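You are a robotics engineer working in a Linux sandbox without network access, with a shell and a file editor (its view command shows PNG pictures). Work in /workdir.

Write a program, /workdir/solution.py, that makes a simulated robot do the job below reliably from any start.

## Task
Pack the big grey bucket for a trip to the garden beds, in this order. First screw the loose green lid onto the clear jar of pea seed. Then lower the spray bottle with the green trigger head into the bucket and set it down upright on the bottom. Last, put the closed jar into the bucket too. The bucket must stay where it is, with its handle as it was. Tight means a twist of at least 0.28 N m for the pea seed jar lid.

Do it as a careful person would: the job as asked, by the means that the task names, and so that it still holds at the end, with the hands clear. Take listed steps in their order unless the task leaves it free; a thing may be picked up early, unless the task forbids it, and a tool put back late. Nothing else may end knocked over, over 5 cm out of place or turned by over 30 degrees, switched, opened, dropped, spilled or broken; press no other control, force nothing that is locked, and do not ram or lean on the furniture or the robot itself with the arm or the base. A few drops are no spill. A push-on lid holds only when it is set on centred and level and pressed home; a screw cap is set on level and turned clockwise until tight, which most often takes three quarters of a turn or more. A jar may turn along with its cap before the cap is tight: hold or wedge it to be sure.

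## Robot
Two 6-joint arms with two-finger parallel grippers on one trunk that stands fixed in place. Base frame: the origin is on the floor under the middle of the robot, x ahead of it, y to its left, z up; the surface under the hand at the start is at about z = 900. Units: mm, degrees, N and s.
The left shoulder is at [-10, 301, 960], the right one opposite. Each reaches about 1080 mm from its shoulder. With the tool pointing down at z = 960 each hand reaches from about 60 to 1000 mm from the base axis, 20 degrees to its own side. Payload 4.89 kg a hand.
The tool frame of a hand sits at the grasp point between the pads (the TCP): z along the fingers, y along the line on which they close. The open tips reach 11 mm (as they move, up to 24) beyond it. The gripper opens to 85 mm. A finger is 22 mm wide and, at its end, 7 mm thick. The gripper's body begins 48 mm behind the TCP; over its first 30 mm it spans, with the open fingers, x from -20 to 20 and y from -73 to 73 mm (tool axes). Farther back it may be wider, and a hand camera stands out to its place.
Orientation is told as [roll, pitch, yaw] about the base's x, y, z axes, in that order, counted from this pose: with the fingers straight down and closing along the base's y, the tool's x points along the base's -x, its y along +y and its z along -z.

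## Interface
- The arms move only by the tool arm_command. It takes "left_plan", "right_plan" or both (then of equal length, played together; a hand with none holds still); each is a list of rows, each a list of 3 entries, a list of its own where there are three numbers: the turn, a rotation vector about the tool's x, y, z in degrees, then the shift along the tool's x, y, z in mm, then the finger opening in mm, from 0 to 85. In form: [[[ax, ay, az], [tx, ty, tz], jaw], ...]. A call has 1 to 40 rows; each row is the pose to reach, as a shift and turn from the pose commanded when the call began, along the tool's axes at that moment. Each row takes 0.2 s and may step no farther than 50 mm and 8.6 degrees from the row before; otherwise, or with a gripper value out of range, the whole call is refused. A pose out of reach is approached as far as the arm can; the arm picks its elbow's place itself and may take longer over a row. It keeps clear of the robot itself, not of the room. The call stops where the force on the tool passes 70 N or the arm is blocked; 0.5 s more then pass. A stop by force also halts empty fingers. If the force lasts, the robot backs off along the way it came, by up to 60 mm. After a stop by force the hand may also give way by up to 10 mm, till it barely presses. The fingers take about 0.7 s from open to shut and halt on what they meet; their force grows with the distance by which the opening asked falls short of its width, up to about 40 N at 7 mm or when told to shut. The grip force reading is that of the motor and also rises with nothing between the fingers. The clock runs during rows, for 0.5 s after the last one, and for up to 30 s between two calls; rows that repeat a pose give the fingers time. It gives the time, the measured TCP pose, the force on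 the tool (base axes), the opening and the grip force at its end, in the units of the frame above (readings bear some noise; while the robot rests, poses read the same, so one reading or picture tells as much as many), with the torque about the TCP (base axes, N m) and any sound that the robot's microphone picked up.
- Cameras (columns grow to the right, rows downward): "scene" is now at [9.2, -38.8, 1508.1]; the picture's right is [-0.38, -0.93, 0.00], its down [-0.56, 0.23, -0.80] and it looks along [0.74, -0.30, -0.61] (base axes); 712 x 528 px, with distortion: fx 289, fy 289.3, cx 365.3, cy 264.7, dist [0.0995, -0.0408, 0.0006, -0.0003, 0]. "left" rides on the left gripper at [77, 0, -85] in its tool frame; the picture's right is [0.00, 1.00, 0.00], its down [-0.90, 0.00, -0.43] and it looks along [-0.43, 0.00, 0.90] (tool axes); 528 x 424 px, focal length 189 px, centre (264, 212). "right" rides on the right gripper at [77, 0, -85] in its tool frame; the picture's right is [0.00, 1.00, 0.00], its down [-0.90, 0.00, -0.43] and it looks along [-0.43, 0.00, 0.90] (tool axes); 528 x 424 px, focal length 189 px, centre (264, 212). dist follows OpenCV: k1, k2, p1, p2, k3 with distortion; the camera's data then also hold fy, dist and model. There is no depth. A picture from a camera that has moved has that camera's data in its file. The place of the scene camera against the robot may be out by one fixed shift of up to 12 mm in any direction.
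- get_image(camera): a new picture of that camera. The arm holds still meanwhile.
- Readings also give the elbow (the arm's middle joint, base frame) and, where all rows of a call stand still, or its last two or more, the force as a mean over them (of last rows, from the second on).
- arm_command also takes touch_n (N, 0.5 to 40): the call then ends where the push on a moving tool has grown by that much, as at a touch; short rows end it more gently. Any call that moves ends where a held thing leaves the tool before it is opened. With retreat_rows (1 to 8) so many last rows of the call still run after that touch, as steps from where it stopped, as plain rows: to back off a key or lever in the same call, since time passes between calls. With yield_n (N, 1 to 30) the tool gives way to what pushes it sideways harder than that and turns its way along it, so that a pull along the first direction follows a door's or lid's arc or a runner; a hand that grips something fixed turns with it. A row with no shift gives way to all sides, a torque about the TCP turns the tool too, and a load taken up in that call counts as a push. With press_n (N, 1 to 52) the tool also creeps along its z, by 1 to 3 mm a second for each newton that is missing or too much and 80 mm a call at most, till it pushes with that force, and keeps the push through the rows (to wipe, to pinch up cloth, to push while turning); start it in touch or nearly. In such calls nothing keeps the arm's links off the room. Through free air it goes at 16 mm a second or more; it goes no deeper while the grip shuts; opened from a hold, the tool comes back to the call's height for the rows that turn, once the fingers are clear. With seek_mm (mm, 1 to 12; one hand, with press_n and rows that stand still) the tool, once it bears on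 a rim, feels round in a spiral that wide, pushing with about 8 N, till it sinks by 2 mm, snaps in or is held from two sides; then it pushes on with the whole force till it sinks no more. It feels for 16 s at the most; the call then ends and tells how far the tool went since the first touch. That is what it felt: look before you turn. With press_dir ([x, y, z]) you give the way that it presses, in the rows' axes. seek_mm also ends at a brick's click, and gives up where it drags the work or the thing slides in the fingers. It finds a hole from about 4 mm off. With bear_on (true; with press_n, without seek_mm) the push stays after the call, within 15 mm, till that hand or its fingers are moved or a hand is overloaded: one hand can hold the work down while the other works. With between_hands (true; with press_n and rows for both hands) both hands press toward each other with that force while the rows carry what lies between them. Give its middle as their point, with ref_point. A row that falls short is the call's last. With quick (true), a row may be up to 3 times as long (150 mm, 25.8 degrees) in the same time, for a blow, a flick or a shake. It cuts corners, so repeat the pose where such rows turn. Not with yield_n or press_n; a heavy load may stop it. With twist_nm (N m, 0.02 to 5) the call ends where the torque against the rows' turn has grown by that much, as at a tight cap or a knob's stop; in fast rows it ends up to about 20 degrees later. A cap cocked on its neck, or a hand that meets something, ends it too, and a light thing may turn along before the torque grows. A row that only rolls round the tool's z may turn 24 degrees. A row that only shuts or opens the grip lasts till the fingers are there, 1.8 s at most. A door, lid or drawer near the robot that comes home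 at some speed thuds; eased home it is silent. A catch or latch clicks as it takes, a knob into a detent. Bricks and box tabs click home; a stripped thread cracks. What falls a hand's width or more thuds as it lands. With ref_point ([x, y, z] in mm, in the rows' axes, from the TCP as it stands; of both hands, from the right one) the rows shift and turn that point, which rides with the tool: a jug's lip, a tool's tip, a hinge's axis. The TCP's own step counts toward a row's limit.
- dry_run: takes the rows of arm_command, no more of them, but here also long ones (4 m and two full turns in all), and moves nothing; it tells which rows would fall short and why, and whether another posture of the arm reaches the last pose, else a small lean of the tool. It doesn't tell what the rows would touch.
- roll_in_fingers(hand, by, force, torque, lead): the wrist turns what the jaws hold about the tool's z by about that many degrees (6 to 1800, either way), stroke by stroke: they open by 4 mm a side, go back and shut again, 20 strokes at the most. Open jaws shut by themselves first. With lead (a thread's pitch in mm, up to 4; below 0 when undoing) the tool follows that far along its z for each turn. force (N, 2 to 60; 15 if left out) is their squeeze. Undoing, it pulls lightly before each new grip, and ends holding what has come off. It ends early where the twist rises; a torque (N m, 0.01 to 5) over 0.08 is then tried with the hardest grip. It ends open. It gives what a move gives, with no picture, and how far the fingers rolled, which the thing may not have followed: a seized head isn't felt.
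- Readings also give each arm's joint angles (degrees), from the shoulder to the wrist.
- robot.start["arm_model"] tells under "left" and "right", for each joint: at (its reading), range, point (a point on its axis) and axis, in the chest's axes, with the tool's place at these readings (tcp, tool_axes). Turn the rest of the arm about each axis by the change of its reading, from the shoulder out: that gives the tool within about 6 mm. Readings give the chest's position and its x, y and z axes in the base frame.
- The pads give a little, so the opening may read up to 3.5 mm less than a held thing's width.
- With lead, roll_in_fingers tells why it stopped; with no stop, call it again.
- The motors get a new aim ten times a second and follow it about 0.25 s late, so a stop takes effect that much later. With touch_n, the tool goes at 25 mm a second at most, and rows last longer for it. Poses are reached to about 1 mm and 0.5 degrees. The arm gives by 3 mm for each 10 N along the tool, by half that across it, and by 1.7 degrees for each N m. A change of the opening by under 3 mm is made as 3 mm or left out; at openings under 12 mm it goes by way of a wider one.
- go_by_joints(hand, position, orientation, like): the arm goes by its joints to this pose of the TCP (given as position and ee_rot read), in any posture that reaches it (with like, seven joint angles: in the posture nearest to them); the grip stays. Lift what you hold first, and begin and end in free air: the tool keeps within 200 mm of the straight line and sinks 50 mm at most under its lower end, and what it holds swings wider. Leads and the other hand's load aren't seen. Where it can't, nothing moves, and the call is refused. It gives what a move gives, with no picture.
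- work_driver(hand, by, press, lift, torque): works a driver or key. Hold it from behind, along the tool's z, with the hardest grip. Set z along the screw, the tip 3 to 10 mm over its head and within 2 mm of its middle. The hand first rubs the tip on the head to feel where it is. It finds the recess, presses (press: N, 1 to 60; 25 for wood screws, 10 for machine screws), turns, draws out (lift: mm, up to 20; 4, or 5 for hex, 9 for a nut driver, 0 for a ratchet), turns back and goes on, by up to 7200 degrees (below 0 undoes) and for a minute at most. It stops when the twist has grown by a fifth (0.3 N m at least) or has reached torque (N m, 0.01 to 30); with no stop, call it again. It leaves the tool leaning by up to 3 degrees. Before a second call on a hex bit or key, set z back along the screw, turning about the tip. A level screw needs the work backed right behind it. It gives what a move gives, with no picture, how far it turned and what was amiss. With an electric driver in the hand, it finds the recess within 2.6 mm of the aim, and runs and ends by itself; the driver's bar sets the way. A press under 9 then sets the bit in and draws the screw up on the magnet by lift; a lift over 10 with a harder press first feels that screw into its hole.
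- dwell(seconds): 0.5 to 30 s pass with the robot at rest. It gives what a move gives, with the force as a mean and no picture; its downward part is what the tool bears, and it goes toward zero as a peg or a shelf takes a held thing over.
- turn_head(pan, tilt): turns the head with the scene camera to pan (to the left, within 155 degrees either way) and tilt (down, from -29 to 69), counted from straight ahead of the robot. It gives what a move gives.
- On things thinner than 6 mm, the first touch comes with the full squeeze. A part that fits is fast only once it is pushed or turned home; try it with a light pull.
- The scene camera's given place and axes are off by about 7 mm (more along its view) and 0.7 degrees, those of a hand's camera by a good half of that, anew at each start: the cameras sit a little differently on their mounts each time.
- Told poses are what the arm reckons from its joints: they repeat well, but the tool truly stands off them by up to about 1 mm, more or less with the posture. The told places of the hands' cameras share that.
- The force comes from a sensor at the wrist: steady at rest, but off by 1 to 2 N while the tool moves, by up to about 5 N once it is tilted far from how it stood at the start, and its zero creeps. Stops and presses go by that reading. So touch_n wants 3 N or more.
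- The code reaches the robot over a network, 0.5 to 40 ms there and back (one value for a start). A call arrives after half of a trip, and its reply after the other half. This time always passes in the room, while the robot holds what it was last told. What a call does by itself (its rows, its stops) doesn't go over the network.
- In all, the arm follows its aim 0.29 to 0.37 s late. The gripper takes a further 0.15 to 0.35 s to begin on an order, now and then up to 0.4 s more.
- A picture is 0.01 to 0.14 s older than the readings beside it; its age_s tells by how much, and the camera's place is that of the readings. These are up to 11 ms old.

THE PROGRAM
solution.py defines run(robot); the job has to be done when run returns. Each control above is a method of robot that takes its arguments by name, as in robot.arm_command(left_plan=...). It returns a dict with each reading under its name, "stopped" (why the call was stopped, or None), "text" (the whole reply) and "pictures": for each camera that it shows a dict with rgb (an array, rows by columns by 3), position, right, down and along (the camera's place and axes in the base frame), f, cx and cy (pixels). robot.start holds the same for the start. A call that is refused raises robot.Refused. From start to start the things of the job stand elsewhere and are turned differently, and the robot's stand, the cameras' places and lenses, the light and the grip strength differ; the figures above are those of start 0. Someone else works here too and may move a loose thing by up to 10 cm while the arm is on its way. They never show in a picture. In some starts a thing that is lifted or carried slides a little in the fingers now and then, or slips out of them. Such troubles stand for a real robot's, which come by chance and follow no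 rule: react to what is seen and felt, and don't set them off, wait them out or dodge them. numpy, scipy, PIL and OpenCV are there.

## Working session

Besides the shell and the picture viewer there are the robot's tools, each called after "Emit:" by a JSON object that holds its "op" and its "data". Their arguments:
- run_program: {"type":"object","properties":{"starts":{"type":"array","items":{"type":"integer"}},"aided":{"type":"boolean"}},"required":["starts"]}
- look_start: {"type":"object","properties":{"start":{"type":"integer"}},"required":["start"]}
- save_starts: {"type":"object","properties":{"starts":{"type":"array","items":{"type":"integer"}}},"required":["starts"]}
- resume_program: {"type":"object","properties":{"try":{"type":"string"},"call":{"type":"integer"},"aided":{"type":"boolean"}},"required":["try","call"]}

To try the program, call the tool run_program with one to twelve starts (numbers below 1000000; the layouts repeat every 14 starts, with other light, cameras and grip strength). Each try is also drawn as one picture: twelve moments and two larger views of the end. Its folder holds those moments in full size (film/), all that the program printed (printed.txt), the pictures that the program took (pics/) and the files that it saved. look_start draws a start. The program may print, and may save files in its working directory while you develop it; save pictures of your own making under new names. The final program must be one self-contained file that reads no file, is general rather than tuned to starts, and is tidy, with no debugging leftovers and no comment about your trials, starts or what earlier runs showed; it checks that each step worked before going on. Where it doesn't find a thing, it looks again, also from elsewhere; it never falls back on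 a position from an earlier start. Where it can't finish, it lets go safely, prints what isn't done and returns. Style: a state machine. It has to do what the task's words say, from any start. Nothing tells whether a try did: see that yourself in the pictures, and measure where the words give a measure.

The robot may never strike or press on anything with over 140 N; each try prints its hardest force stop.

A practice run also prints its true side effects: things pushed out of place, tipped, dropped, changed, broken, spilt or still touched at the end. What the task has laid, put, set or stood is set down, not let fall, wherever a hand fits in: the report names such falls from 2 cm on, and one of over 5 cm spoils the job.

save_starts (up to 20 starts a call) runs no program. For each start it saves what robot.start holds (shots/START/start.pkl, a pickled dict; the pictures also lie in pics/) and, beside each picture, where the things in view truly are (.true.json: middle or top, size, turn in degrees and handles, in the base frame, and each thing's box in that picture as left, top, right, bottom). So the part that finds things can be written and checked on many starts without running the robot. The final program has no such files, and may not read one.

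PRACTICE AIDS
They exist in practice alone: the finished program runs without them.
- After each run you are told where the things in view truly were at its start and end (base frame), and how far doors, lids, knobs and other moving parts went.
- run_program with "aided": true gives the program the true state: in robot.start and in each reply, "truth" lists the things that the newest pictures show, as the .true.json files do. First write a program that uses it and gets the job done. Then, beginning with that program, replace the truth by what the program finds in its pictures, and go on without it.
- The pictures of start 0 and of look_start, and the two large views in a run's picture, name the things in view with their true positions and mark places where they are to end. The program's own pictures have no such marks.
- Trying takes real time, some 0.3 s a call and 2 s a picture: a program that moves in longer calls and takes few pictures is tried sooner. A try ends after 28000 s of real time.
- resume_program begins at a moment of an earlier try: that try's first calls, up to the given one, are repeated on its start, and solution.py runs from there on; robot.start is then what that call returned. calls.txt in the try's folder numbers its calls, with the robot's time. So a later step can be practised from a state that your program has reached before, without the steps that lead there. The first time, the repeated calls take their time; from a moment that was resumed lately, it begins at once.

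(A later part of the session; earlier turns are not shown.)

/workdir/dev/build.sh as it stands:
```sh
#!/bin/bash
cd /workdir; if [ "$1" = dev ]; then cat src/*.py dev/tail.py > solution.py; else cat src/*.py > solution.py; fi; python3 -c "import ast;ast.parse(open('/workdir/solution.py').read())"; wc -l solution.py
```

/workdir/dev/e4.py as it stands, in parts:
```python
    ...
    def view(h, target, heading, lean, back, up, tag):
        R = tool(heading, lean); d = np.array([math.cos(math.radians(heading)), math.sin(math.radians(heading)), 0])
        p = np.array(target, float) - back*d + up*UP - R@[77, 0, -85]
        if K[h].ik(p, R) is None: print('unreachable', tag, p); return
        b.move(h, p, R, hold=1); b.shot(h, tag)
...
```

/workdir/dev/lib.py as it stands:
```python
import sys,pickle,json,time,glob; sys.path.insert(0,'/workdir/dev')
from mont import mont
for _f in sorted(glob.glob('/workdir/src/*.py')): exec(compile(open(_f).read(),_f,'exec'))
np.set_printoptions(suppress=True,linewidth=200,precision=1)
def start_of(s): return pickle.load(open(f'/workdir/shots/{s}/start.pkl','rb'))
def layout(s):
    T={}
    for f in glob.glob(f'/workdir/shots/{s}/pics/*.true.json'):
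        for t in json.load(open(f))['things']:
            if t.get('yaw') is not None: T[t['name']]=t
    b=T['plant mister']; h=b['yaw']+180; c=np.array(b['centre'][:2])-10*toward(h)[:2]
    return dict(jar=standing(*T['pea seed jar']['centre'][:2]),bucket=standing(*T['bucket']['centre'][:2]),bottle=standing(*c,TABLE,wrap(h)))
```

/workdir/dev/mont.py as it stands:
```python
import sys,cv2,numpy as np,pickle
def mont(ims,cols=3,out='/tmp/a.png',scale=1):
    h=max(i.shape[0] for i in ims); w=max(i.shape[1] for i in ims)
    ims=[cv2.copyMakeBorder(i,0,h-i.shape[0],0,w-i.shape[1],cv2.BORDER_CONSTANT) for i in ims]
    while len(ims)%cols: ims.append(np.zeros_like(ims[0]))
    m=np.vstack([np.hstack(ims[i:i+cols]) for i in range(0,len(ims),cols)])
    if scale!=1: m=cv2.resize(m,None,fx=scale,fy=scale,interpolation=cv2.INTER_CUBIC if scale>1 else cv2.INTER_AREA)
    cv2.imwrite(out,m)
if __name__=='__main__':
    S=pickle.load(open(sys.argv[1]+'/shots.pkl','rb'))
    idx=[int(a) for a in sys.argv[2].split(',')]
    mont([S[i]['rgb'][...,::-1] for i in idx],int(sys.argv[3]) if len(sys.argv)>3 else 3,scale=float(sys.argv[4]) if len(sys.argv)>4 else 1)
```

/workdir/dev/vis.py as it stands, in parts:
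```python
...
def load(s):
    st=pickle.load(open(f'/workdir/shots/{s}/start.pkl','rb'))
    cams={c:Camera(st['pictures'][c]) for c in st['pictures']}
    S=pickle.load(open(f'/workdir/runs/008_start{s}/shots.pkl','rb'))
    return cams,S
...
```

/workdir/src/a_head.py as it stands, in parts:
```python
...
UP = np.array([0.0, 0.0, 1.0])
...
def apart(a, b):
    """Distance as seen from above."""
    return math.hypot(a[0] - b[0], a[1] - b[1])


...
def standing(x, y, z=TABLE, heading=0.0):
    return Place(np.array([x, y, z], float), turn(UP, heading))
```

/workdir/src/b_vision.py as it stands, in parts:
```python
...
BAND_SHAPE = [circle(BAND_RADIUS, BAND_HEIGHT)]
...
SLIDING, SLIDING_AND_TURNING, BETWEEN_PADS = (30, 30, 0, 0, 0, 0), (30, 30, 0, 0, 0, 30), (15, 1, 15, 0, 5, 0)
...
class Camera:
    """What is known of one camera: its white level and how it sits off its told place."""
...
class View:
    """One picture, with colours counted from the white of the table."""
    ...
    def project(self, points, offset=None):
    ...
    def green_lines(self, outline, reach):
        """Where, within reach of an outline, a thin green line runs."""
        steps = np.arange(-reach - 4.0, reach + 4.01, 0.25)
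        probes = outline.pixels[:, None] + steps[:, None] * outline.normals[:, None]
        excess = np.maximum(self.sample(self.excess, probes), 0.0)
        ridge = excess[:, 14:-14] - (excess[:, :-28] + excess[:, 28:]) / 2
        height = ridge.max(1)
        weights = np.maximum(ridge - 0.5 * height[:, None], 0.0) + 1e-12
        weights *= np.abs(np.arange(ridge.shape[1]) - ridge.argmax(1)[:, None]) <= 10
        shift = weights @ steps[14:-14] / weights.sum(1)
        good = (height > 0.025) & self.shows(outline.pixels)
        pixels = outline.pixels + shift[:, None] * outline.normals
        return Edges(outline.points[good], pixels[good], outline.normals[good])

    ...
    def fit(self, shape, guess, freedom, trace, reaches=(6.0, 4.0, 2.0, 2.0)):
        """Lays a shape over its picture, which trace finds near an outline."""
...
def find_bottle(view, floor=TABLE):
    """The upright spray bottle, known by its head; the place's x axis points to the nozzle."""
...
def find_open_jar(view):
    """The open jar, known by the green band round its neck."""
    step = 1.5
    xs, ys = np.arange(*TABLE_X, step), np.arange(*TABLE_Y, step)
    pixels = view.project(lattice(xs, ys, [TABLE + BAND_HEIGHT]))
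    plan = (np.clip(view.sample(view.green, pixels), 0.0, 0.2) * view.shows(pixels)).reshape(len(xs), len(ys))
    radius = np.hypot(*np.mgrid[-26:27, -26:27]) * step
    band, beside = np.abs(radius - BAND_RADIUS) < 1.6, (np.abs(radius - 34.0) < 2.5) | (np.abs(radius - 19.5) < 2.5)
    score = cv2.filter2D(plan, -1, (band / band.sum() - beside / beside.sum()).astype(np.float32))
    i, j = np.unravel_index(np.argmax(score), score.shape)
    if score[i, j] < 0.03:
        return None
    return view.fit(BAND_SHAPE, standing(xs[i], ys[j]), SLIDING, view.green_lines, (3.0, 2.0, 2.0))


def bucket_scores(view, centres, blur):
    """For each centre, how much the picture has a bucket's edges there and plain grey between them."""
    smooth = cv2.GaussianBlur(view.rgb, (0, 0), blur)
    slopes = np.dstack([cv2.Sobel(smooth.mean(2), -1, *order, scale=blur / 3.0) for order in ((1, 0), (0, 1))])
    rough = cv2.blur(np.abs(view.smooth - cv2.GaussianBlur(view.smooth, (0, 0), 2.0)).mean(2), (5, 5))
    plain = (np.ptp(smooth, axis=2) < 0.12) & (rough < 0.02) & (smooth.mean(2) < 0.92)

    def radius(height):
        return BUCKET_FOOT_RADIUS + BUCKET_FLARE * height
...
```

```bash
cd /workdir && python3 - <<'E'
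s=open('src/b_vision.py').read()
old=s[s.index("    i, j = np.unravel_index(np.argmax(score), score.shape)"):s.index("def bucket_scores")]
new='''    peaks = np.argwhere((score > 0.03) & (score == cv2.dilate(score, np.ones((31, 31), np.uint8))))
    return best_sighting([view.fit(BAND_SHAPE, standing(xs[i], ys[j]), SLIDING, view.green_lines, (3.0, 2.0, 2.0))
                          for i, j in peaks], 0.5)


'''
s=s.replace(old,new)
open('src/b_vision.py','w').write(s)
E
cat > /tmp/t.py <<'E'
exec(open('/workdir/dev/lib.py').read())
_bs=best_sighting
def best_sighting(S,l):
    global ALL; ALL=sorted([(round(s.support,2),s.place.p[:2].round().tolist()) for s in S],reverse=True)[:3]; return _bs(S,l)
for s in [53,33,48,44,1,14,18,8]:
    st=start_of(s); cams={c:Camera(st['pictures'][c]) for c in st['pictures']}; T=layout(s)
    S=pickle.load(open(f'/workdir/runs/008_start{s}/shots.pkl','rb'))
    print(s,T['jar'].p,T['bottle'].p)
    for p in S:
        if p['tag'] in('scene','jar'):
            v=View(p,cams[p['cam']]); r=find_open_jar(v)
            if p['tag']=='scene' or r is None or apart(r.place.p,T['jar'].p)>12 or (len(ALL)>1 and ALL[1][0]>0.4): print('   jar',p['cam'],ALL)
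        if p['tag'] in('scene','head'):
            v=View(p,cams[p['cam']]); r=find_bottle(v)
            if p['tag']=='scene' or r is None or apart(r.place.p,T['bottle'].p)>12 or (len(ALL)>1 and ALL[1][0]>0.4): print('   bottle',p['cam'],ALL)
for s in range(60):
    st=start_of(s); T=layout(s); v=View(st['pictures']['scene'],Camera(st['pictures']['scene']))
    r=find_open_jar(v); a=ALL; q=find_bottle(v)
    print(s,None if r is None else round(apart(r.place.p,T['jar'].p)),a,'|',None if q is None else round(apart(q.place.p,T['bottle'].p)),ALL)
E
python3 /tmp/t.py
```

```text
53 [434. -73. 900.] [ 769.1 -439.8  900. ]
   jar scene [(np.float64(1.0), [423.0, -68.0]), (np.float64(0.44), [981.0, -580.0]), (np.float64(0.35), [1005.0, -594.0])]
   bottle scene [(np.float64(0.98), [767.0, -445.0])]
   bottle right []
   bottle right []
33 [557. 127. 900.] [ 513.4 -347.3  900. ]
   jar scene [(np.float64(0.85), [546.0, 131.0]), (np.float64(0.37), [686.0, -432.0]), (0.0, [650.0, -458.0])]
   bottle scene [(np.float64(0.99), [514.0, -348.0])]
   bottle right []
   bottle right []
   bottle right [(np.float64(0.87), [598.0, 344.0]), (np.float64(0.74), [510.0, -348.0])]
48 [488.  49. 900.] [ 508.4 -270.3  900. ]
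   jar scene [(np.float64(0.91), [495.0, 46.0]), (np.float64(0.39), [666.0, -376.0]), (0.0, [678.0, -336.0])]
   bottle scene [(np.float64(0.97), [523.0, -277.0])]
   bottle right []
   bottle right []
   bottle right [(np.float64(0.89), [603.0, 407.0]), (np.float64(0.83), [514.0, -261.0])]
44 [637.  13. 900.] [ 615.3 -263.2  900. ]
   jar scene [(np.float64(0.63), [814.0, -306.0]), (np.float64(0.5), [839.0, -349.0]), (0.0, [568.0, 218.0])]
   bottle scene [(np.float64(0.97), [629.0, -248.0])]
   bottle right []
   bottle right []
   bottle right [(np.float64(0.88), [681.0, 360.0]), (np.float64(0.8), [613.0, -262.0])]
1 [413. -43. 900.] [ 569.2 -319.3  900. ]
   jar scene [(np.float64(0.84), [399.0, -56.0]), (np.float64(0.61), [715.0, -406.0]), (0.0, [718.0, -454.0])]
   bottle scene [(np.float64(0.98), [551.0, -325.0])]
   jar left [(np.float64(0.99), [412.0, -38.0]), (np.float64(0.48), [696.0, -547.0]), (np.float64(0.29), [717.0, -487.0])]
   bottle right []
   bottle right []
   bottle right [(np.float64(0.85), [629.0, 325.0]), (np.float64(0.69), [568.0, -318.0])]
14 [421.  -9. 900.] [ 845.2 -476.9  900. ]
   jar scene [(np.float64(0.89), [414.0, 3.0]), (0.0, [518.0, 163.0])]
   bottle scene [(np.float64(0.62), [852.0, -470.0])]
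   bottle right []
   bottle right []
   bottle right [(np.float64(0.74), [871.0, -480.0])]
18 [400. -33. 900.] [ 762.8 -577.6  900. ]
   jar scene [(np.float64(0.79), [403.0, -44.0]), (0.0, [520.0, 187.0])]
   bottle scene [(np.float64(0.52), [764.0, -600.0])]
   bottle right []
   bottle right []
8 [388. -61. 900.] [ 652.3 -410.4  900. ]
   jar scene [(np.float64(0.98), [390.0, -74.0]), (np.float64(0.42), [878.0, -543.0]), (0.0, [832.0, -556.0])]
   bottle scene [(np.float64(0.93), [662.0, -429.0])]
   jar right [(np.float64(1.0), [388.0, -59.0]), (np.float64(0.48), [811.0, -631.0]), (0.0, [544.0, 139.0])]
   bottle right []
   bottle right []
0 9 [(np.float64(0.88), [418.0, -17.0]), (0.0, [520.0, 136.0])] | None []
1 20 [(np.float64(0.79), [397.0, -56.0]), (np.float64(0.61), [719.0, -403.0]), (np.float64(0.43), [725.0, -448.0])] | 22 [(np.float64(0.98), [548.0, -324.0])]
2 13 [(np.float64(0.59), [781.0, -331.0]), (np.float64(0.59), [630.0, 2.0]), (np.float64(0.42), [809.0, -376.0])] | 13 [(np.float64(0.89), [608.0, -274.0])]
3 16 [(np.float64(0.78), [539.0, -141.0]), (0.0, [934.0, -436.0]), (0.0, [531.0, 169.0])] | 15 [(np.float64(0.82), [697.0, -320.0])]
4 1 [(np.float64(0.72), [400.0, -32.0]), (0.0, [526.0, 199.0])] | 15 [(np.float64(0.74), [768.0, -592.0])]
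5 15 [(np.float64(0.96), [570.0, 118.0]), (np.float64(0.69), [665.0, -467.0]), (np.float64(0.52), [679.0, -437.0])] | 17 [(np.float64(0.98), [524.0, -360.0])]
6 6 [(np.float64(1.0), [482.0, 51.0]), (np.float64(0.41), [653.0, -379.0]), (0.0, [663.0, -335.0])] | 9 [(np.float64(0.98), [513.0, -278.0])]
7 12 [(np.float64(0.95), [552.0, -67.0]), (0.0, [579.0, 250.0])] | 55 [(np.float64(0.71), [794.0, -494.0])]
8 13 [(np.float64(0.93), [391.0, -73.0]), (np.float64(0.5), [851.0, -564.0]), (0.0, [522.0, 134.0])] | 23 [(np.float64(0.93), [666.0, -429.0])]
9 5 [(np.float64(0.95), [517.0, -120.0]), (0.0, [471.0, 202.0])] | 25 [(np.float64(0.98), [881.0, -541.0])]
10 6 [(np.float64(1.0), [454.0, -16.0]), (np.float64(0.56), [696.0, -465.0]), (np.float64(0.51), [651.0, -480.0])] | 18 [(np.float64(0.99), [513.0, -366.0])]
11 12 [(np.float64(1.0), [446.0, -72.0]), (np.float64(0.46), [1034.0, -610.0]), (np.float64(0.44), [1009.0, -591.0])] | 20 [(np.float64(0.98), [786.0, -451.0])]
12 10 [(np.float64(0.84), [561.0, -89.0]), (0.0, [536.0, 162.0])] | 21 [(np.float64(0.84), [648.0, -510.0])]
13 10 [(np.float64(0.96), [478.0, 23.0]), (np.float64(0.5), [779.0, -492.0]), (0.0, [730.0, -504.0])] | 20 [(np.float64(0.96), [584.0, -390.0])]
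14 12 [(np.float64(0.91), [414.0, 1.0]), (0.0, [516.0, 163.0])] | 9 [(np.float64(0.65), [853.0, -472.0])]
15 10 [(np.float64(0.73), [420.0, -50.0]), (np.float64(0.67), [749.0, -406.0]), (np.float64(0.59), [754.0, -458.0])] | 9 [(np.float64(0.99), [573.0, -327.0])]
16 8 [(np.float64(0.63), [629.0, 14.0]), (np.float64(0.6), [780.0, -322.0]), (np.float64(0.45), [803.0, -364.0])] | 11 [(np.float64(0.94), [604.0, -261.0])]
17 6 [(np.float64(0.96), [536.0, -155.0]), (np.float64(0.33), [919.0, -444.0]), (0.0, [524.0, 157.0])] | 17 [(np.float64(0.85), [702.0, -335.0])]
18 10 [(np.float64(0.68), [401.0, -43.0]), (0.0, [519.0, 178.0])] | 8 [(np.float64(0.8), [756.0, -583.0])]
19 6 [(np.float64(1.0), [555.0, 122.0]), (np.float64(0.39), [668.0, -440.0]), (0.0, [660.0, -479.0])] | 7 [(np.float64(1.0), [512.0, -355.0])]
20 9 [(np.float64(0.98), [496.0, 54.0]), (np.float64(0.38), [661.0, -376.0]), (0.0, [669.0, -334.0])] | 6 [(np.float64(0.98), [514.0, -270.0])]
21 9 [(np.float64(1.0), [531.0, -68.0]), (0.0, [556.0, 242.0])] | 14 [(np.float64(0.66), [733.0, -464.0])]
22 4 [(np.float64(0.98), [388.0, -57.0]), (np.float64(0.66), [830.0, -526.0]), (np.float64(0.46), [873.0, -505.0])] | 9 [(np.float64(0.97), [649.0, -402.0])]
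23 18 [(np.float64(0.92), [540.0, -114.0]), (0.0, [496.0, 198.0])] | None []
24 3 [(np.float64(1.0), [450.0, -9.0]), (np.float64(0.55), [655.0, -467.0]), (np.float64(0.54), [704.0, -452.0])] | 11 [(np.float64(1.0), [514.0, -357.0])]
25 8 [(np.float64(1.0), [426.0, -75.0]), (0.0, [951.0, -570.0]), (0.0, [476.0, 194.0])] | 21 [(np.float64(0.96), [749.0, -438.0])]
26 23 [(np.float64(0.62), [571.0, -102.0]), (0.0, [534.0, 139.0])] | 42 [(np.float64(0.83), [662.0, -525.0])]
27 8 [(np.float64(0.88), [476.0, 13.0]), (np.float64(0.48), [797.0, -506.0]), (0.0, [752.0, -524.0])] | 4 [(np.float64(1.0), [594.0, -401.0])]
28 7 [(np.float64(0.9), [414.0, -10.0]), (np.float64(0.33), [1109.0, -624.0]), (0.0, [516.0, 150.0])] | 17 [(np.float64(0.76), [828.0, -474.0])]
29 27 [(np.float64(0.71), [435.0, -27.0]), (np.float64(0.69), [762.0, -381.0]), (np.float64(0.43), [766.0, -421.0])] | 26 [(np.float64(0.98), [589.0, -303.0])]
30 11 [(np.float64(0.71), [630.0, 22.0]), (np.float64(0.5), [783.0, -318.0]), (np.float64(0.48), [807.0, -366.0])] | 10 [(np.float64(1.0), [610.0, -254.0])]
31 15 [(np.float64(0.9), [517.0, -146.0]), (np.float64(0.68), [874.0, -410.0]), (0.0, [864.0, -414.0])] | 20 [(np.float64(0.79), [671.0, -316.0])]
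32 22 [(np.float64(0.74), [413.0, -51.0]), (0.0, [532.0, 172.0])] | 36 [(np.float64(0.75), [787.0, -604.0])]
33 13 [(np.float64(0.9), [545.0, 131.0]), (np.float64(0.43), [679.0, -429.0]), (0.0, [648.0, -456.0])] | 1 [(np.float64(1.0), [514.0, -348.0])]
34 12 [(np.float64(0.98), [491.0, 37.0]), (np.float64(0.42), [660.0, -394.0]), (0.0, [668.0, -352.0])] | 19 [(np.float64(0.97), [514.0, -288.0])]
35 9 [(np.float64(1.0), [541.0, -57.0]), (0.0, [573.0, 254.0])] | 21 [(np.float64(0.69), [732.0, -451.0])]
36 14 [(np.float64(1.0), [391.0, -47.0]), (np.float64(0.54), [905.0, -504.0]), (np.float64(0.46), [852.0, -519.0])] | 20 [(np.float64(0.97), [668.0, -398.0])]
37 18 [(np.float64(1.0), [536.0, -106.0]), (0.0, [489.0, 216.0])] | 40 [(np.float64(0.96), [900.0, -533.0])]
38 17 [(np.float64(1.0), [463.0, 1.0]), (np.float64(0.64), [675.0, -464.0]), (np.float64(0.61), [728.0, -448.0])] | 21 [(np.float64(1.0), [527.0, -353.0])]
39 7 [(np.float64(0.98), [439.0, -68.0]), (np.float64(0.48), [998.0, -571.0]), (0.0, [484.0, 202.0])] | 10 [(np.float64(0.91), [778.0, -435.0])]
40 9 [(np.float64(0.93), [545.0, -97.0]), (0.0, [518.0, 148.0])] | 20 [(np.float64(0.81), [638.0, -516.0])]
41 13 [(np.float64(1.0), [497.0, 13.0]), (np.float64(0.5), [830.0, -525.0]), (np.float64(0.4), [787.0, -546.0])] | 26 [(np.float64(0.94), [620.0, -418.0])]
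42 11 [(np.float64(0.92), [412.0, -15.0]), (0.0, [510.0, 139.0])] | 35 [(np.float64(0.73), [813.0, -464.0])]
43 11 [(np.float64(0.73), [403.0, -39.0]), (np.float64(0.58), [720.0, -391.0]), (np.float64(0.57), [726.0, -440.0])] | 12 [(np.float64(0.96), [557.0, -318.0])]
44 19 [(np.float64(0.86), [642.0, 31.0]), (np.float64(0.61), [805.0, -307.0]), (np.float64(0.48), [829.0, -350.0])] | 19 [(np.float64(1.0), [627.0, -248.0])]
45 13 [(np.float64(0.85), [542.0, -149.0]), (np.float64(0.41), [923.0, -450.0]), (0.0, [904.0, -442.0])] | 23 [(np.float64(0.82), [708.0, -331.0])]
46 7 [(np.float64(0.76), [396.0, -38.0]), (np.float64(0.52), [984.0, -759.0]), (0.0, [519.0, 194.0])] | 12 [(np.float64(0.51), [755.0, -586.0])]
47 25 [(np.float64(0.82), [575.0, 110.0]), (np.float64(0.49), [708.0, -474.0]), (0.0, [672.0, -500.0])] | 36 [(np.float64(0.99), [534.0, -377.0])]
48 7 [(np.float64(1.0), [495.0, 47.0]), (np.float64(0.48), [667.0, -381.0]), (0.0, [678.0, -340.0])] | 16 [(np.float64(0.99), [523.0, -277.0])]
49 18 [(np.float64(1.0), [549.0, -82.0]), (0.0, [576.0, 230.0])] | 28 [(np.float64(0.65), [759.0, -492.0])]
50 9 [(np.float64(1.0), [390.0, -52.0]), (np.float64(0.59), [884.0, -513.0]), (np.float64(0.39), [833.0, -528.0])] | 6 [(np.float64(0.99), [655.0, -405.0])]
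51 8 [(np.float64(0.98), [530.0, -117.0]), (0.0, [483.0, 200.0])] | 35 [(np.float64(0.94), [894.0, -534.0])]
52 6 [(np.float64(1.0), [456.0, -16.0]), (np.float64(0.62), [697.0, -454.0]), (0.0, [639.0, -464.0])] | 10 [(np.float64(0.99), [510.0, -359.0])]
53 12 [(np.float64(0.95), [423.0, -68.0]), (np.float64(0.41), [979.0, -581.0]), (np.float64(0.35), [1001.0, -593.0])] | 6 [(np.float64(1.0), [766.0, -445.0])]
54 22 [(np.float64(0.84), [571.0, -82.0]), (0.0, [542.0, 163.0])] | 27 [(np.float64(0.82), [658.0, -503.0])]
55 15 [(np.float64(0.84), [469.0, 11.0]), (np.float64(0.48), [766.0, -508.0]), (0.0, [724.0, -526.0])] | 20 [(np.float64(1.0), [578.0, -406.0])]
56 10 [(np.float64(0.85), [427.0, -1.0]), (0.0, [528.0, 164.0])] | 35 [(np.float64(0.76), [878.0, -488.0])]
57 14 [(np.float64(0.76), [425.0, -36.0]), (np.float64(0.55), [771.0, -457.0]), (0.0, [782.0, -412.0])] | 22 [(np.float64(0.99), [590.0, -325.0])]
58 23 [(np.float64(0.83), [660.0, 7.0]), (np.float64(0.56), [864.0, -402.0]), (0.0, [822.0, -340.0])] | 39 [(np.float64(0.99), [649.0, -282.0])]
59 20 [(np.float64(0.75), [524.0, -173.0]), (np.float64(0.67), [888.0, -450.0]), (np.float64(0.39), [896.0, -475.0])] | 26 [(np.float64(0.82), [691.0, -354.0])]
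```

```bash
cd /workdir && python3 - <<'E'
s=open('src/b_vision.py').read()
s=s.replace('''    radius = np.hypot(*np.mgrid[-26:27, -26:27]) * step
''','''    plan = cv2.morphologyEx(plan, cv2.MORPH_TOPHAT, cv2.getStructuringElement(cv2.MORPH_ELLIPSE, (13, 13)))
    radius = np.hypot(*np.mgrid[-26:27, -26:27]) * step
''').replace("(score > 0.03) &","(score > 0.022) &")
open('src/b_vision.py','w').write(s)
E
cat > /tmp/t.py <<'E'
exec(open('/workdir/dev/lib.py').read())
_bs=best_sighting
def best_sighting(S,l):
    global ALL; ALL=sorted([(round(float(s.support),2),s.place.p[:2].round().tolist()) for s in S],reverse=True)[:3]; return _bs(S,l)
ims=[]
for s in [53,33,48,44,1,14,18,8]:
    st=start_of(s); cams={c:Camera(st['pictures'][c]) for c in st['pictures']}; T=layout(s)
    S=pickle.load(open(f'/workdir/runs/008_start{s}/shots.pkl','rb'))
    for i,p in enumerate(S):
        if p['tag'] in('scene','jar'):
            v=View(p,cams[p['cam']]); r=find_open_jar(v)
            if r is None or r.support<0.7 or apart(r.place.p,T['jar'].p)>32 or (len(ALL)>1 and ALL[1][0]>0.3): print(s,i,'   jar',p['cam'],ALL)
        if p['tag'] in('head',):
            v=View(p,cams[p['cam']]); r=find_bottle(v)
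            if r is None: print(s,i,len(S),'bottle',ALL); ims.append(p['rgb'][...,::-1])
        if s==44 and p['tag']=='scene': cv2.imwrite('/tmp/b.png',p['rgb'][...,::-1])
mont(ims[:6],3)
for s in range(60):
    st=start_of(s); T=layout(s); v=View(st['pictures']['scene'],Camera(st['pictures']['scene']))
    r=find_open_jar(v)
    if r is None or r.support<0.7 or apart(r.place.p,T['jar'].p)>32 or (len(ALL)>1 and ALL[1][0]>0.3): print(s,None if r is None else round(apart(r.place.p,T['jar'].p)),ALL)
E
python3 /tmp/t.py
```

```text
53 12 17 bottle []
53 13 17 bottle []
33 12 17 bottle []
33 13 17 bottle []
48 12 17 bottle []
48 13 17 bottle []
44 0    jar scene []
44 11 16 bottle []
44 12 16 bottle []
1 12 17 bottle []
1 13 17 bottle []
14 12 17 bottle []
14 13 17 bottle []
18 12 17 bottle []
18 13 17 bottle []
8 12 17 bottle []
8 13 17 bottle []
2 13 [(0.59, [630.0, 2.0])]
16 8 [(0.63, [629.0, 14.0])]
18 10 [(0.68, [401.0, -43.0])]
26 23 [(0.62, [571.0, -102.0])]
35 9 [(1.0, [541.0, -57.0]), (0.38, [916.0, -588.0]), (0.0, [934.0, -540.0])]
```

View /tmp/a.png

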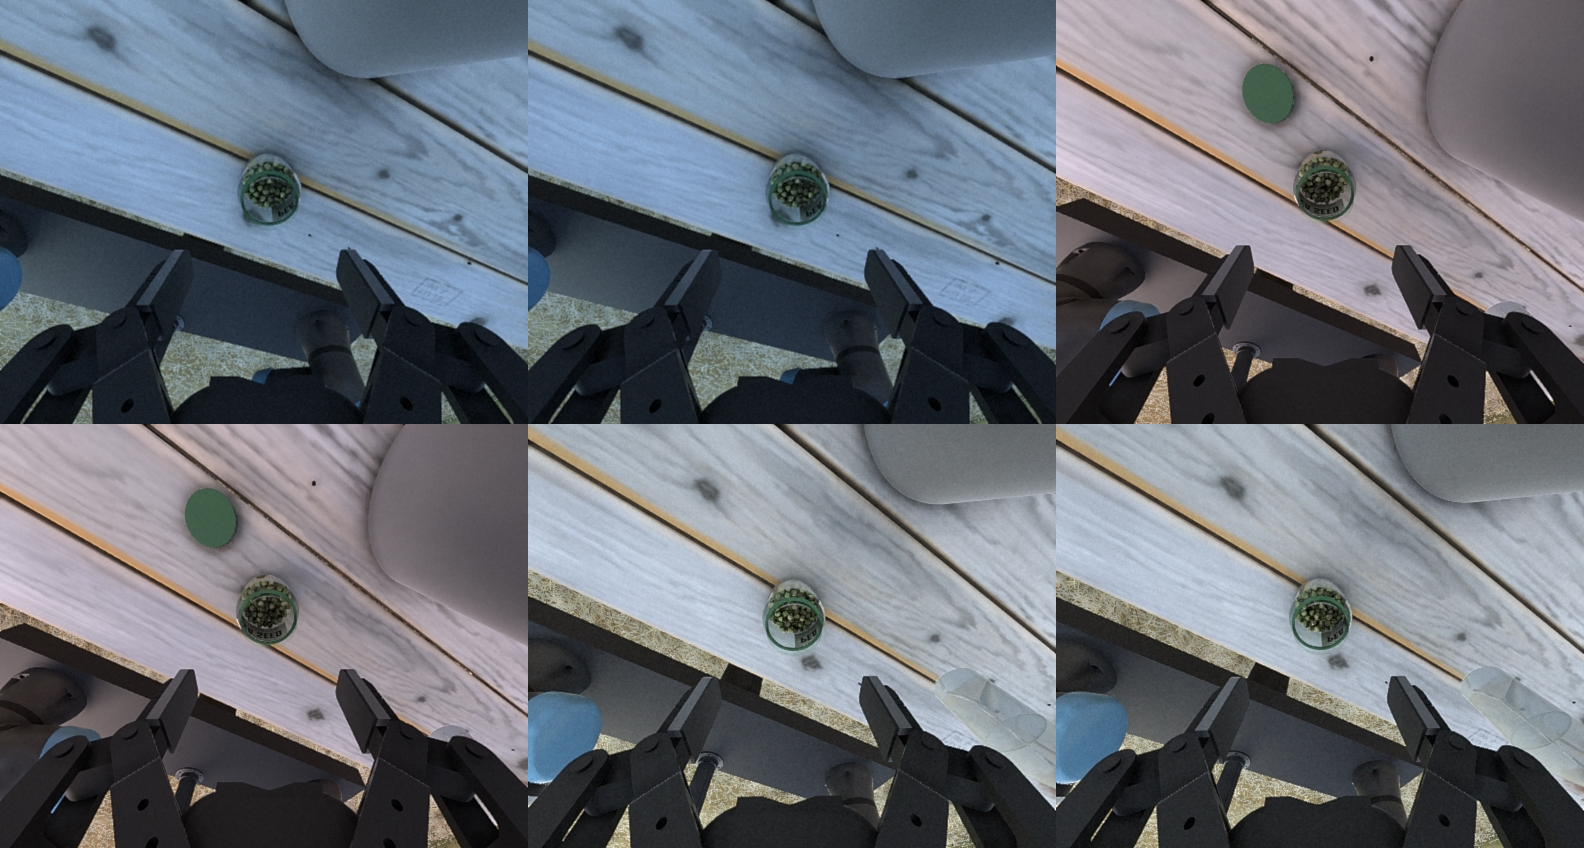

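```bash
cd /workdir && cat > /tmp/t.py <<'E'
exec(open('/workdir/dev/lib.py').read())
ims=[]
for s,src in ((44,1),(44,0),(2,0),(26,0)):
    st=start_of(s); cam=Camera(st['pictures']['scene']); T=layout(s)
    p=pickle.load(open(f'/workdir/runs/008_start{s}/shots.pkl','rb'))[0] if src else st['pictures']['scene']
    v=View(p,cam); c=v.project(T['jar'].p+88*UP).round().astype(int)
    sl=np.s_[c[1]-30:c[1]+40,c[0]-35:c[0]+35]
    ims.append(cv2.resize(p['rgb'][sl][...,::-1],None,fx=5,fy=5,interpolation=cv2.INTER_NEAREST))
    ims.append(cv2.resize(cv2.cvtColor(np.clip(v.green[sl]*1275,0,255).astype(np.uint8),cv2.COLOR_GRAY2BGR),None,fx=5,fy=5,interpolation=cv2.INTER_NEAREST))
mont(ims,4)
E
python3 /tmp/t.py
```

```text
(no output)
```

View /tmp/a.png

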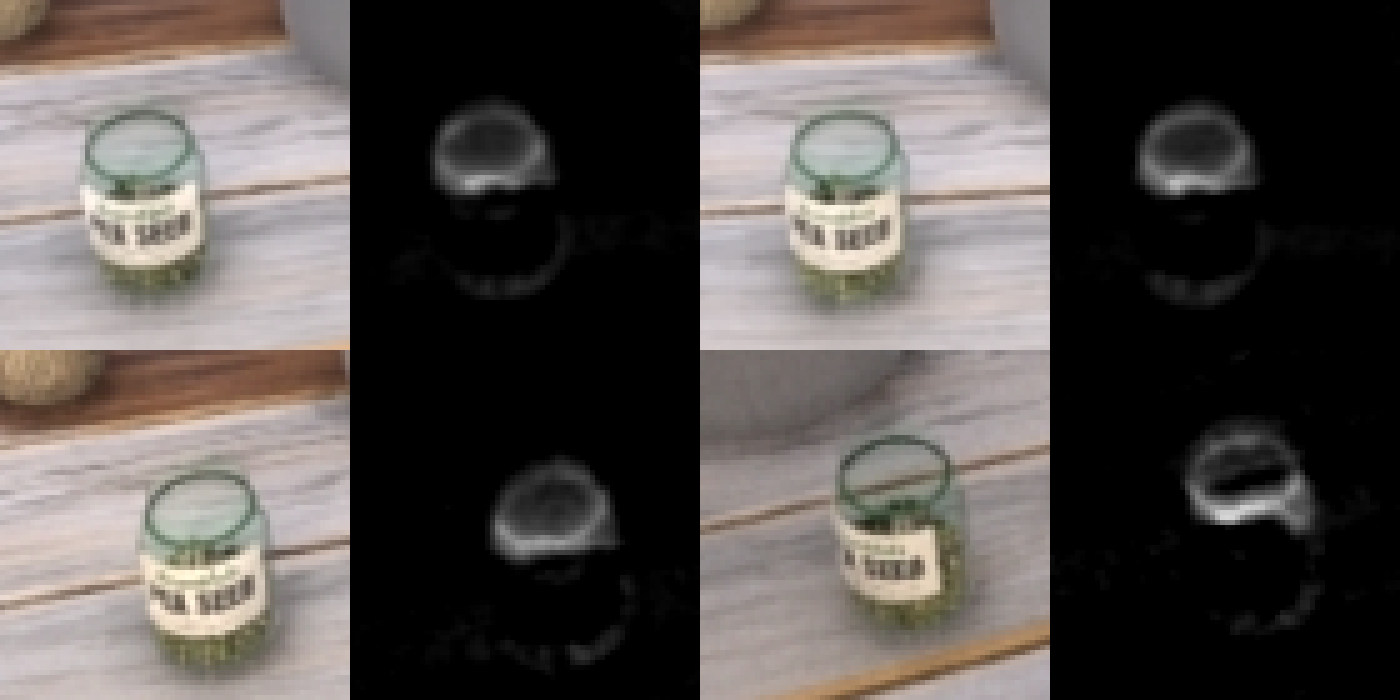

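```bash
cd /workdir && sed -i 's/(score > 0.022) &/(score > 0.012) \&/; s/good = (height > 0.025)/good = (height > 0.016)/' src/b_vision.py && cat > /tmp/t.py <<'E'
exec(open('/workdir/dev/lib.py').read())
_bs=best_sighting
def best_sighting(S,l):
    global ALL; ALL=sorted([(round(float(s.support),2),s.place.p[:2].round().tolist()) for s in S],reverse=True)[:3]; return _bs(S,l)
for s in [53,33,48,44,1,14,18,8]:
    st=start_of(s); cams={c:Camera(st['pictures'][c]) for c in st['pictures']}; T=layout(s)
    S=pickle.load(open(f'/workdir/runs/008_start{s}/shots.pkl','rb'))
    for i,p in enumerate(S):
        if p['tag'] in('scene','jar'):
            v=View(p,cams[p['cam']]); r=find_open_jar(v)
            if r is None or r.support<0.75 or apart(r.place.p,T['jar'].p)>32 or (len(ALL)>1 and ALL[1][0]>0.3): print(s,i,'   jar',p['cam'],ALL)
for s in range(60):
    st=start_of(s); T=layout(s); v=View(st['pictures']['scene'],Camera(st['pictures']['scene']))
    r=find_open_jar(v)
    if r is None or r.support<0.75 or apart(r.place.p,T['jar'].p)>32 or (len(ALL)>1 and ALL[1][0]>0.3): print(s,None if r is None else round(apart(r.place.p,T['jar'].p)),ALL)
E
python3 /tmp/t.py; dev/build.sh dev
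```

```text
1 0    jar scene [(0.86, [399.0, -56.0]), (0.38, [347.0, -49.0])]
14 0    jar scene [(0.91, [414.0, 3.0]), (0.33, [360.0, -0.0]), (0.29, [1079.0, -565.0])]
0 9 [(0.9, [418.0, -17.0]), (0.39, [364.0, -19.0])]
1 20 [(0.81, [397.0, -56.0]), (0.37, [353.0, -52.0])]
2 13 [(0.73, [630.0, 2.0])]
4 1 [(0.72, [400.0, -32.0]), (0.29, [349.0, -38.0])]
9 5 [(0.98, [517.0, -120.0]), (0.33, [468.0, -108.0])]
14 12 [(0.96, [414.0, 2.0]), (0.38, [1089.0, -579.0]), (0.31, [360.0, 5.0])]
18 10 [(0.68, [401.0, -43.0]), (0.25, [350.0, -47.0])]
21 9 [(1.0, [531.0, -68.0]), (0.38, [915.0, -604.0]), (0.28, [482.0, -55.0])]
26 24 [(0.78, [571.0, -103.0]), (0.35, [520.0, -96.0])]
28 7 [(0.92, [414.0, -10.0]), (0.4, [361.0, -10.0]), (0.12, [385.0, 30.0])]
31 15 [(0.92, [517.0, -146.0]), (0.31, [467.0, -139.0])]
35 9 [(1.0, [541.0, -57.0]), (0.31, [918.0, -585.0]), (0.0, [934.0, -540.0])]
37 18 [(1.0, [536.0, -106.0]), (0.42, [485.0, -96.0]), (0.0, [508.0, -62.0])]
40 9 [(0.98, [545.0, -97.0]), (0.36, [494.0, -92.0])]
42 11 [(0.92, [412.0, -15.0]), (0.38, [358.0, -16.0]), (0.17, [377.0, -52.0])]
43 11 [(0.76, [403.0, -39.0]), (0.45, [349.0, -35.0])]
46 7 [(0.84, [396.0, -38.0]), (0.35, [346.0, -41.0])]
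50 9 [(1.0, [390.0, -52.0]), (0.32, [340.0, -45.0]), (0.3, [658.0, 600.0])]
54 22 [(0.97, [571.0, -82.0]), (0.38, [519.0, -78.0])]
57 14 [(0.8, [425.0, -36.0]), (0.34, [370.0, -31.0])]
1183 solution.py
```

Emit:
{"op": "run_program", "data": {"starts": [3], "aided": true}}

```text
start 3: the program ran to its end; ended at 335 s after 141 calls; force stops 0; side effects: none; picture: runs/010_start3/film.png
truly, at the start (base frame, mm): pea seed jar middle [530.0, -154.0, 951.0], turned -130.0 degrees; plant mister middle [683.0, -319.0, 1012.0], turned -76.0 degrees; bucket middle [768.0, -79.0, 1032.0], turned 14.0 degrees; plant mister trigger middle [676.0, -289.0, 1078.0], turned to -0.0 degrees (shut 0.0, open 20.0)
truly, at the end (base frame, mm): pea seed jar middle [743.0, -131.0, 955.0], turned 61.0 degrees; plant mister middle [778.0, -50.0, 1016.0], turned -140.0 degrees; bucket middle [768.0, -79.0, 1032.0], turned 14.0 degrees
truly, parts that move: plant mister trigger turns from 0 (shut) to 20 (open) degrees: -0 at the start, -0 to -0 on the way, -0 at the end; bucket handle turns from 93 (shut) to -93 (open) degrees: 93 at the start, 93 to 93 on the way, 93 at the end
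1.     0.    -0.    39.9] [   0.     0.   212.     0.   -36.3 -180. ]
   [19] bottle [ 686.4 -329.   103.9] sup 0.93 err [ 0.9 -0.3 -0.1]
   [20] in hand bottle gap 24.0 believed [ 686.7 -328.6  900.2   -0.    -0.2  103.8] seen [ 681.7 -306.9  901.1    5.8    1.3  103.8] sup 0.69 true [ 686.4 -328.7  900.   104.     0. ]
   [21] in hand bottle gap 24.0 believed [ 686.5 -329.   929.8   -0.    -0.1  103.7] seen [ 681.3 -306.1  926.6    6.2    1.4  103.7] sup 0.71 true [ 685.4 -327.7  924.   104.     1. ]
== stow_bottle #97 t=214.4
   [22] in hand bottle gap 24.0 believed [ 757.2 -138.1 1190.6   -0.1   -0.1   40. ] seen [ 794.2 -106.9 1177.1    8.4  -10.3   40. ] sup 0.64 true [ 761.3 -134.4 1164.    40.     5. ]
   [22] bucket NOT FOUND true [768. -79. 900.  14.   0.]
   bucket None
   #105 arm_command ["stopped in row 3 (right hand): the force on the tool changed by as much as was asked; the commanded pose now lies on the row's line, as far along as the tool got"]
   touch [757.9 -66.8 929.8  -0.   -0.3  39.5] [-1.  -1.3  1.3]
   [23] bottle [771.5 -54.9  40.7] sup 0.84 err [1.2 1.5 0.7]
== take_jar #112 t=262.8
   plan right 5.87 [ 715.3 -133.2 1196.2    3.8   -7.8  221.6]
   [24] jar [ 530.  -153.8    0. ] sup 0.80 err [-0.   0.2  0. ]
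   [25] jar [ 529.8 -154.3    0. ] sup 0.80 err [-0.2 -0.3  0. ]
   [26] in hand jar gap 56.9 believed [ 530.4 -154.1  900.1   -0.1   -0.     0.2] seen [ 532.3 -152.2  901.     1.3   -2.5    0.2] sup 0.77 true [ 530. -154.  900. -131.    0.]
   [27] in hand jar gap 56.9 believed [ 530.4 -154.2  930.1   -0.2   -0.1    0.2] seen [ 529.9 -153.7  931.5    0.5   -1.3    0.2] sup 0.75 true [ 530. -154.  930. -131.    0.]
== stow_jar #125 t=281.0
   [28] in hand jar gap 56.9 believed [ 715.6 -133.6 1195.8    3.7   -7.8 -138.3] seen [ 713.6 -135.5 1195.5    1.9   -5.7 -138.3] sup 0.77 true [ 709. -137. 1189.   62.    9.]
   [28] bucket [770. -78.   0.] sup 0.57 err [2. 1. 0.]
   bucket <[770. -78. 900.   0.   0.   0.] sup 0.57>
   #134 arm_command ["stopped in row 15 (right hand): the force on the tool changed by as much as was asked; the commanded pose now lies on the row's line, as far along as the tool got"]
   touch [ 742.8 -131.2  904.1   -0.1    0.1 -138.3] [-0.6 -0.6  0.8]
   [29] jar [ 743.7 -127.9    0. ] sup 0.94 err [0.7 3.1 0. ]
   [29] bottle [771.  -55.8  40.9] sup 0.84 err [0.7 0.6 0.9]
   end <[ 743.7 -127.9  904.     0.     0.     0. ] sup 0.94> <[771.  -55.8 904.    0.    0.   40.9] sup 0.84>
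== done #141 t=334.9
```

```bash
cd /workdir && cut -c1-250 runs/010_start3/printed.txt | head -50
```

```text
== survey #0 t=0.0
   [0] bucket [768.6 -64.3   0. ] sup 0.85 err [ 0.6 14.7  0. ]
   [0] bottle [ 695.9 -317.9  102.7] sup 0.79 err [10.5 10.8 -1.3]
   [0] jar [ 538.6 -141.7    0. ] sup 0.79 err [ 8.6 12.3  0. ]
   [0] lid [609.9 198.7   0. ] sup 0.98 
== calibrate_cameras #4 t=6.7
   [1] jar [ 530.9 -152.9    0. ] sup 1.00 err [0.9 1.1 0. ]
   [2] jar [ 529.6 -153.2    0. ] sup 0.98 err [-0.4  0.8  0. ]
   [3] jar [ 531.1 -154.2    0. ] sup 1.00 err [ 1.1 -0.2  0. ]
   [4] bucket [764.5 -81.2   0. ] sup 0.85 err [-3.5 -2.2  0. ]
   [5] bottle [ 687.3 -327.5  103.8] sup 0.87 err [ 1.9  1.2 -0.2]
   [6] jar [ 530.2 -155.     0. ] sup 1.00 err [ 0.2 -1.   0. ]
   [7] jar [ 532.6 -154.6    0. ] sup 1.00 err [ 2.6 -0.6  0. ]
   [8] jar [ 530.4 -152.8    0. ] sup 0.98 err [0.4 1.2 0. ]
== take_lid #37 t=80.3
   [9] lid [601.2 180.4   0. ] sup 0.88 err [1.2 0.4 0. ]
   [10] lid [601. 180.   0.] sup 0.87 err [1. 0. 0.]
   [11] in hand lid gap 57.6 believed [600.9 180.4 900.    0.1  -0.1  -0.3] seen [600.8 180.5 900.6   0.1   0.2  -0.3] sup 0.81 true [600. 180. 900. -90.   0.]
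   [12] in hand lid gap 57.6 believed [600.5 180.2 930.5   0.1   0.2  -0.3] seen [600.7 180.4 930.    0.1   0.5  -0.3] sup 0.89 true [600. 180. 930. -90.   0.]
== hold_jar #50 t=102.8
   [13] jar [ 529.2 -153.4    0. ] sup 0.86 err [-0.8  0.6  0. ]
== seat_lid #56 t=116.6
   [14] in hand lid gap 57.6 believed [ 529.5 -152.4 1049.5    0.3    0.1  124.5] seen [ 531.7 -153.5 1050.4    0.4    0.1  124.5] sup 0.82 true [ 530. -153. 1049.   35.    1.]
   [14] jar [ 531.3 -152.7    0. ] sup 0.64 err [1.3 0.3 0. ]
   [15] in hand lid gap 57.6 believed [ 530.6 -152.6 1014.2    0.    -0.1  124.9] seen [ 530.5 -152.3 1013.7    0.6    0.3  124.9] sup 0.78 true [ 529. -152. 1013.   35.    1.]
   #64 arm_command ["stopped in row 10 (left hand): the force on the tool changed by as much as was asked; the commanded pose now lies on the row's line, as far along as the tool got"]
   seat stopped in row 10 (left hand): the force on the tool changed [ 531.4 -153.1  995.2   -0.1   -0.   124.5] [ 1.5 -0.4  1.2]
== screw_lid #64 t=132.5
   twist 0.00 0.00 995.16 0.00 -0.09
   twist 89.90 -0.06 993.86 -1.30 -0.09
   twist 179.80 -0.07 992.87 -2.30 -0.11
   twist 249.70 -0.23 992.17 -3.00 -0.28
   #72 arm_command ['stopped in row 3 (left hand): the torque grew by the amount asked; the commanded pose is now the measured one']
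   twist 260.20 0.30 992.38 -2.80 0.19
   #73 arm_command ['stopped in row 2 (left hand): the torque grew by the amount asked; the commanded pose is now the measured one']
   twist 262.20 0.45 992.28 -2.90 0.38
== leave_jar #73 t=162.8
== take_bottle #82 t=186.4
   [16] bucket [764.9 -81.7   0. ] sup 0.79 err [-3.1 -2.7  0. ]
   [17] bottle [ 687.5 -327.5  103.7] sup 0.91 err [ 2.1  1.2 -0.3]
   [18] bottle [ 687.4 -327.5  103.4] sup 0.90 err [ 1.9  1.2 -0.6]
   plan 14.29 [ 756.9 -138.4 1191.     0.    -0.    39.9] [   0.     0.   212.     0.   -36.3 -180. ]
   [19] bottle [ 686.4 -329.   103.9] sup 0.93 err [ 0.9 -0.3 -0.1]
   [20] in hand bottle gap 24.0 believed [ 686.7 -328.6  900.2   -0.    -0.2  103.8] seen [ 681.7 -306.9  901.1    5.8    1.3  103.8] sup 0.69 true [ 686.4 -328.7  900.   104.     0. ]
   [21] in hand bottle gap 24.0 believed [ 686.5 -329.   929.8   -0.    -0.1  103.7] seen [ 681.3 -306.1  926.6    6.2    1.4  103.7] sup 0.71 true [ 685.4 -327.7  924.   104.     1. ]
== stow_bottle #97 t=214.4
   [22] in hand bottle gap 24.0 believed [ 757.2 -138.1 1190.6   -0.1   -0.1   40. ] seen [ 794.2 -106.9 1177.1    8.4  -10.3   40. ] sup 0.64 true [ 761.3 -134.4 1164.    40.     5. ]
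   [22] bucket NOT FOUND true [768. -79. 900.  14.   0.]
   bucket None
   #105 arm_command ["stopped in row 3 (right hand): the force on the tool changed by as much as was asked; the commanded pose now lies on the row's line, as far along as the tool got"]
```

View /workdir/runs/010_start3/film.png

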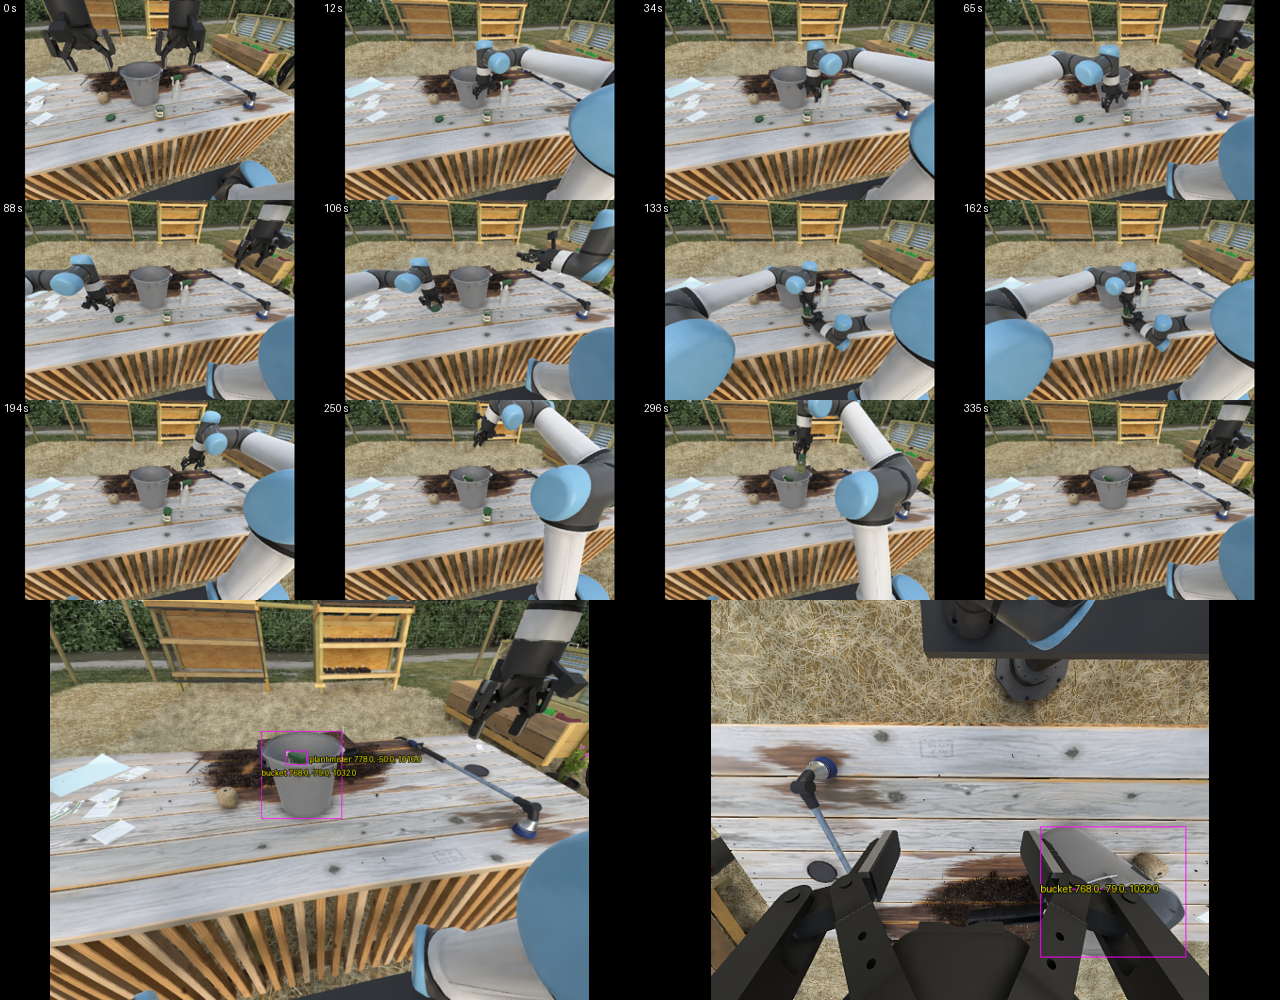

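```bash
cd /workdir && python3 dev/mont.py runs/010_start3 18,19,20,21,22,23,14,28,29 3 1
```

```text
(no output)
```

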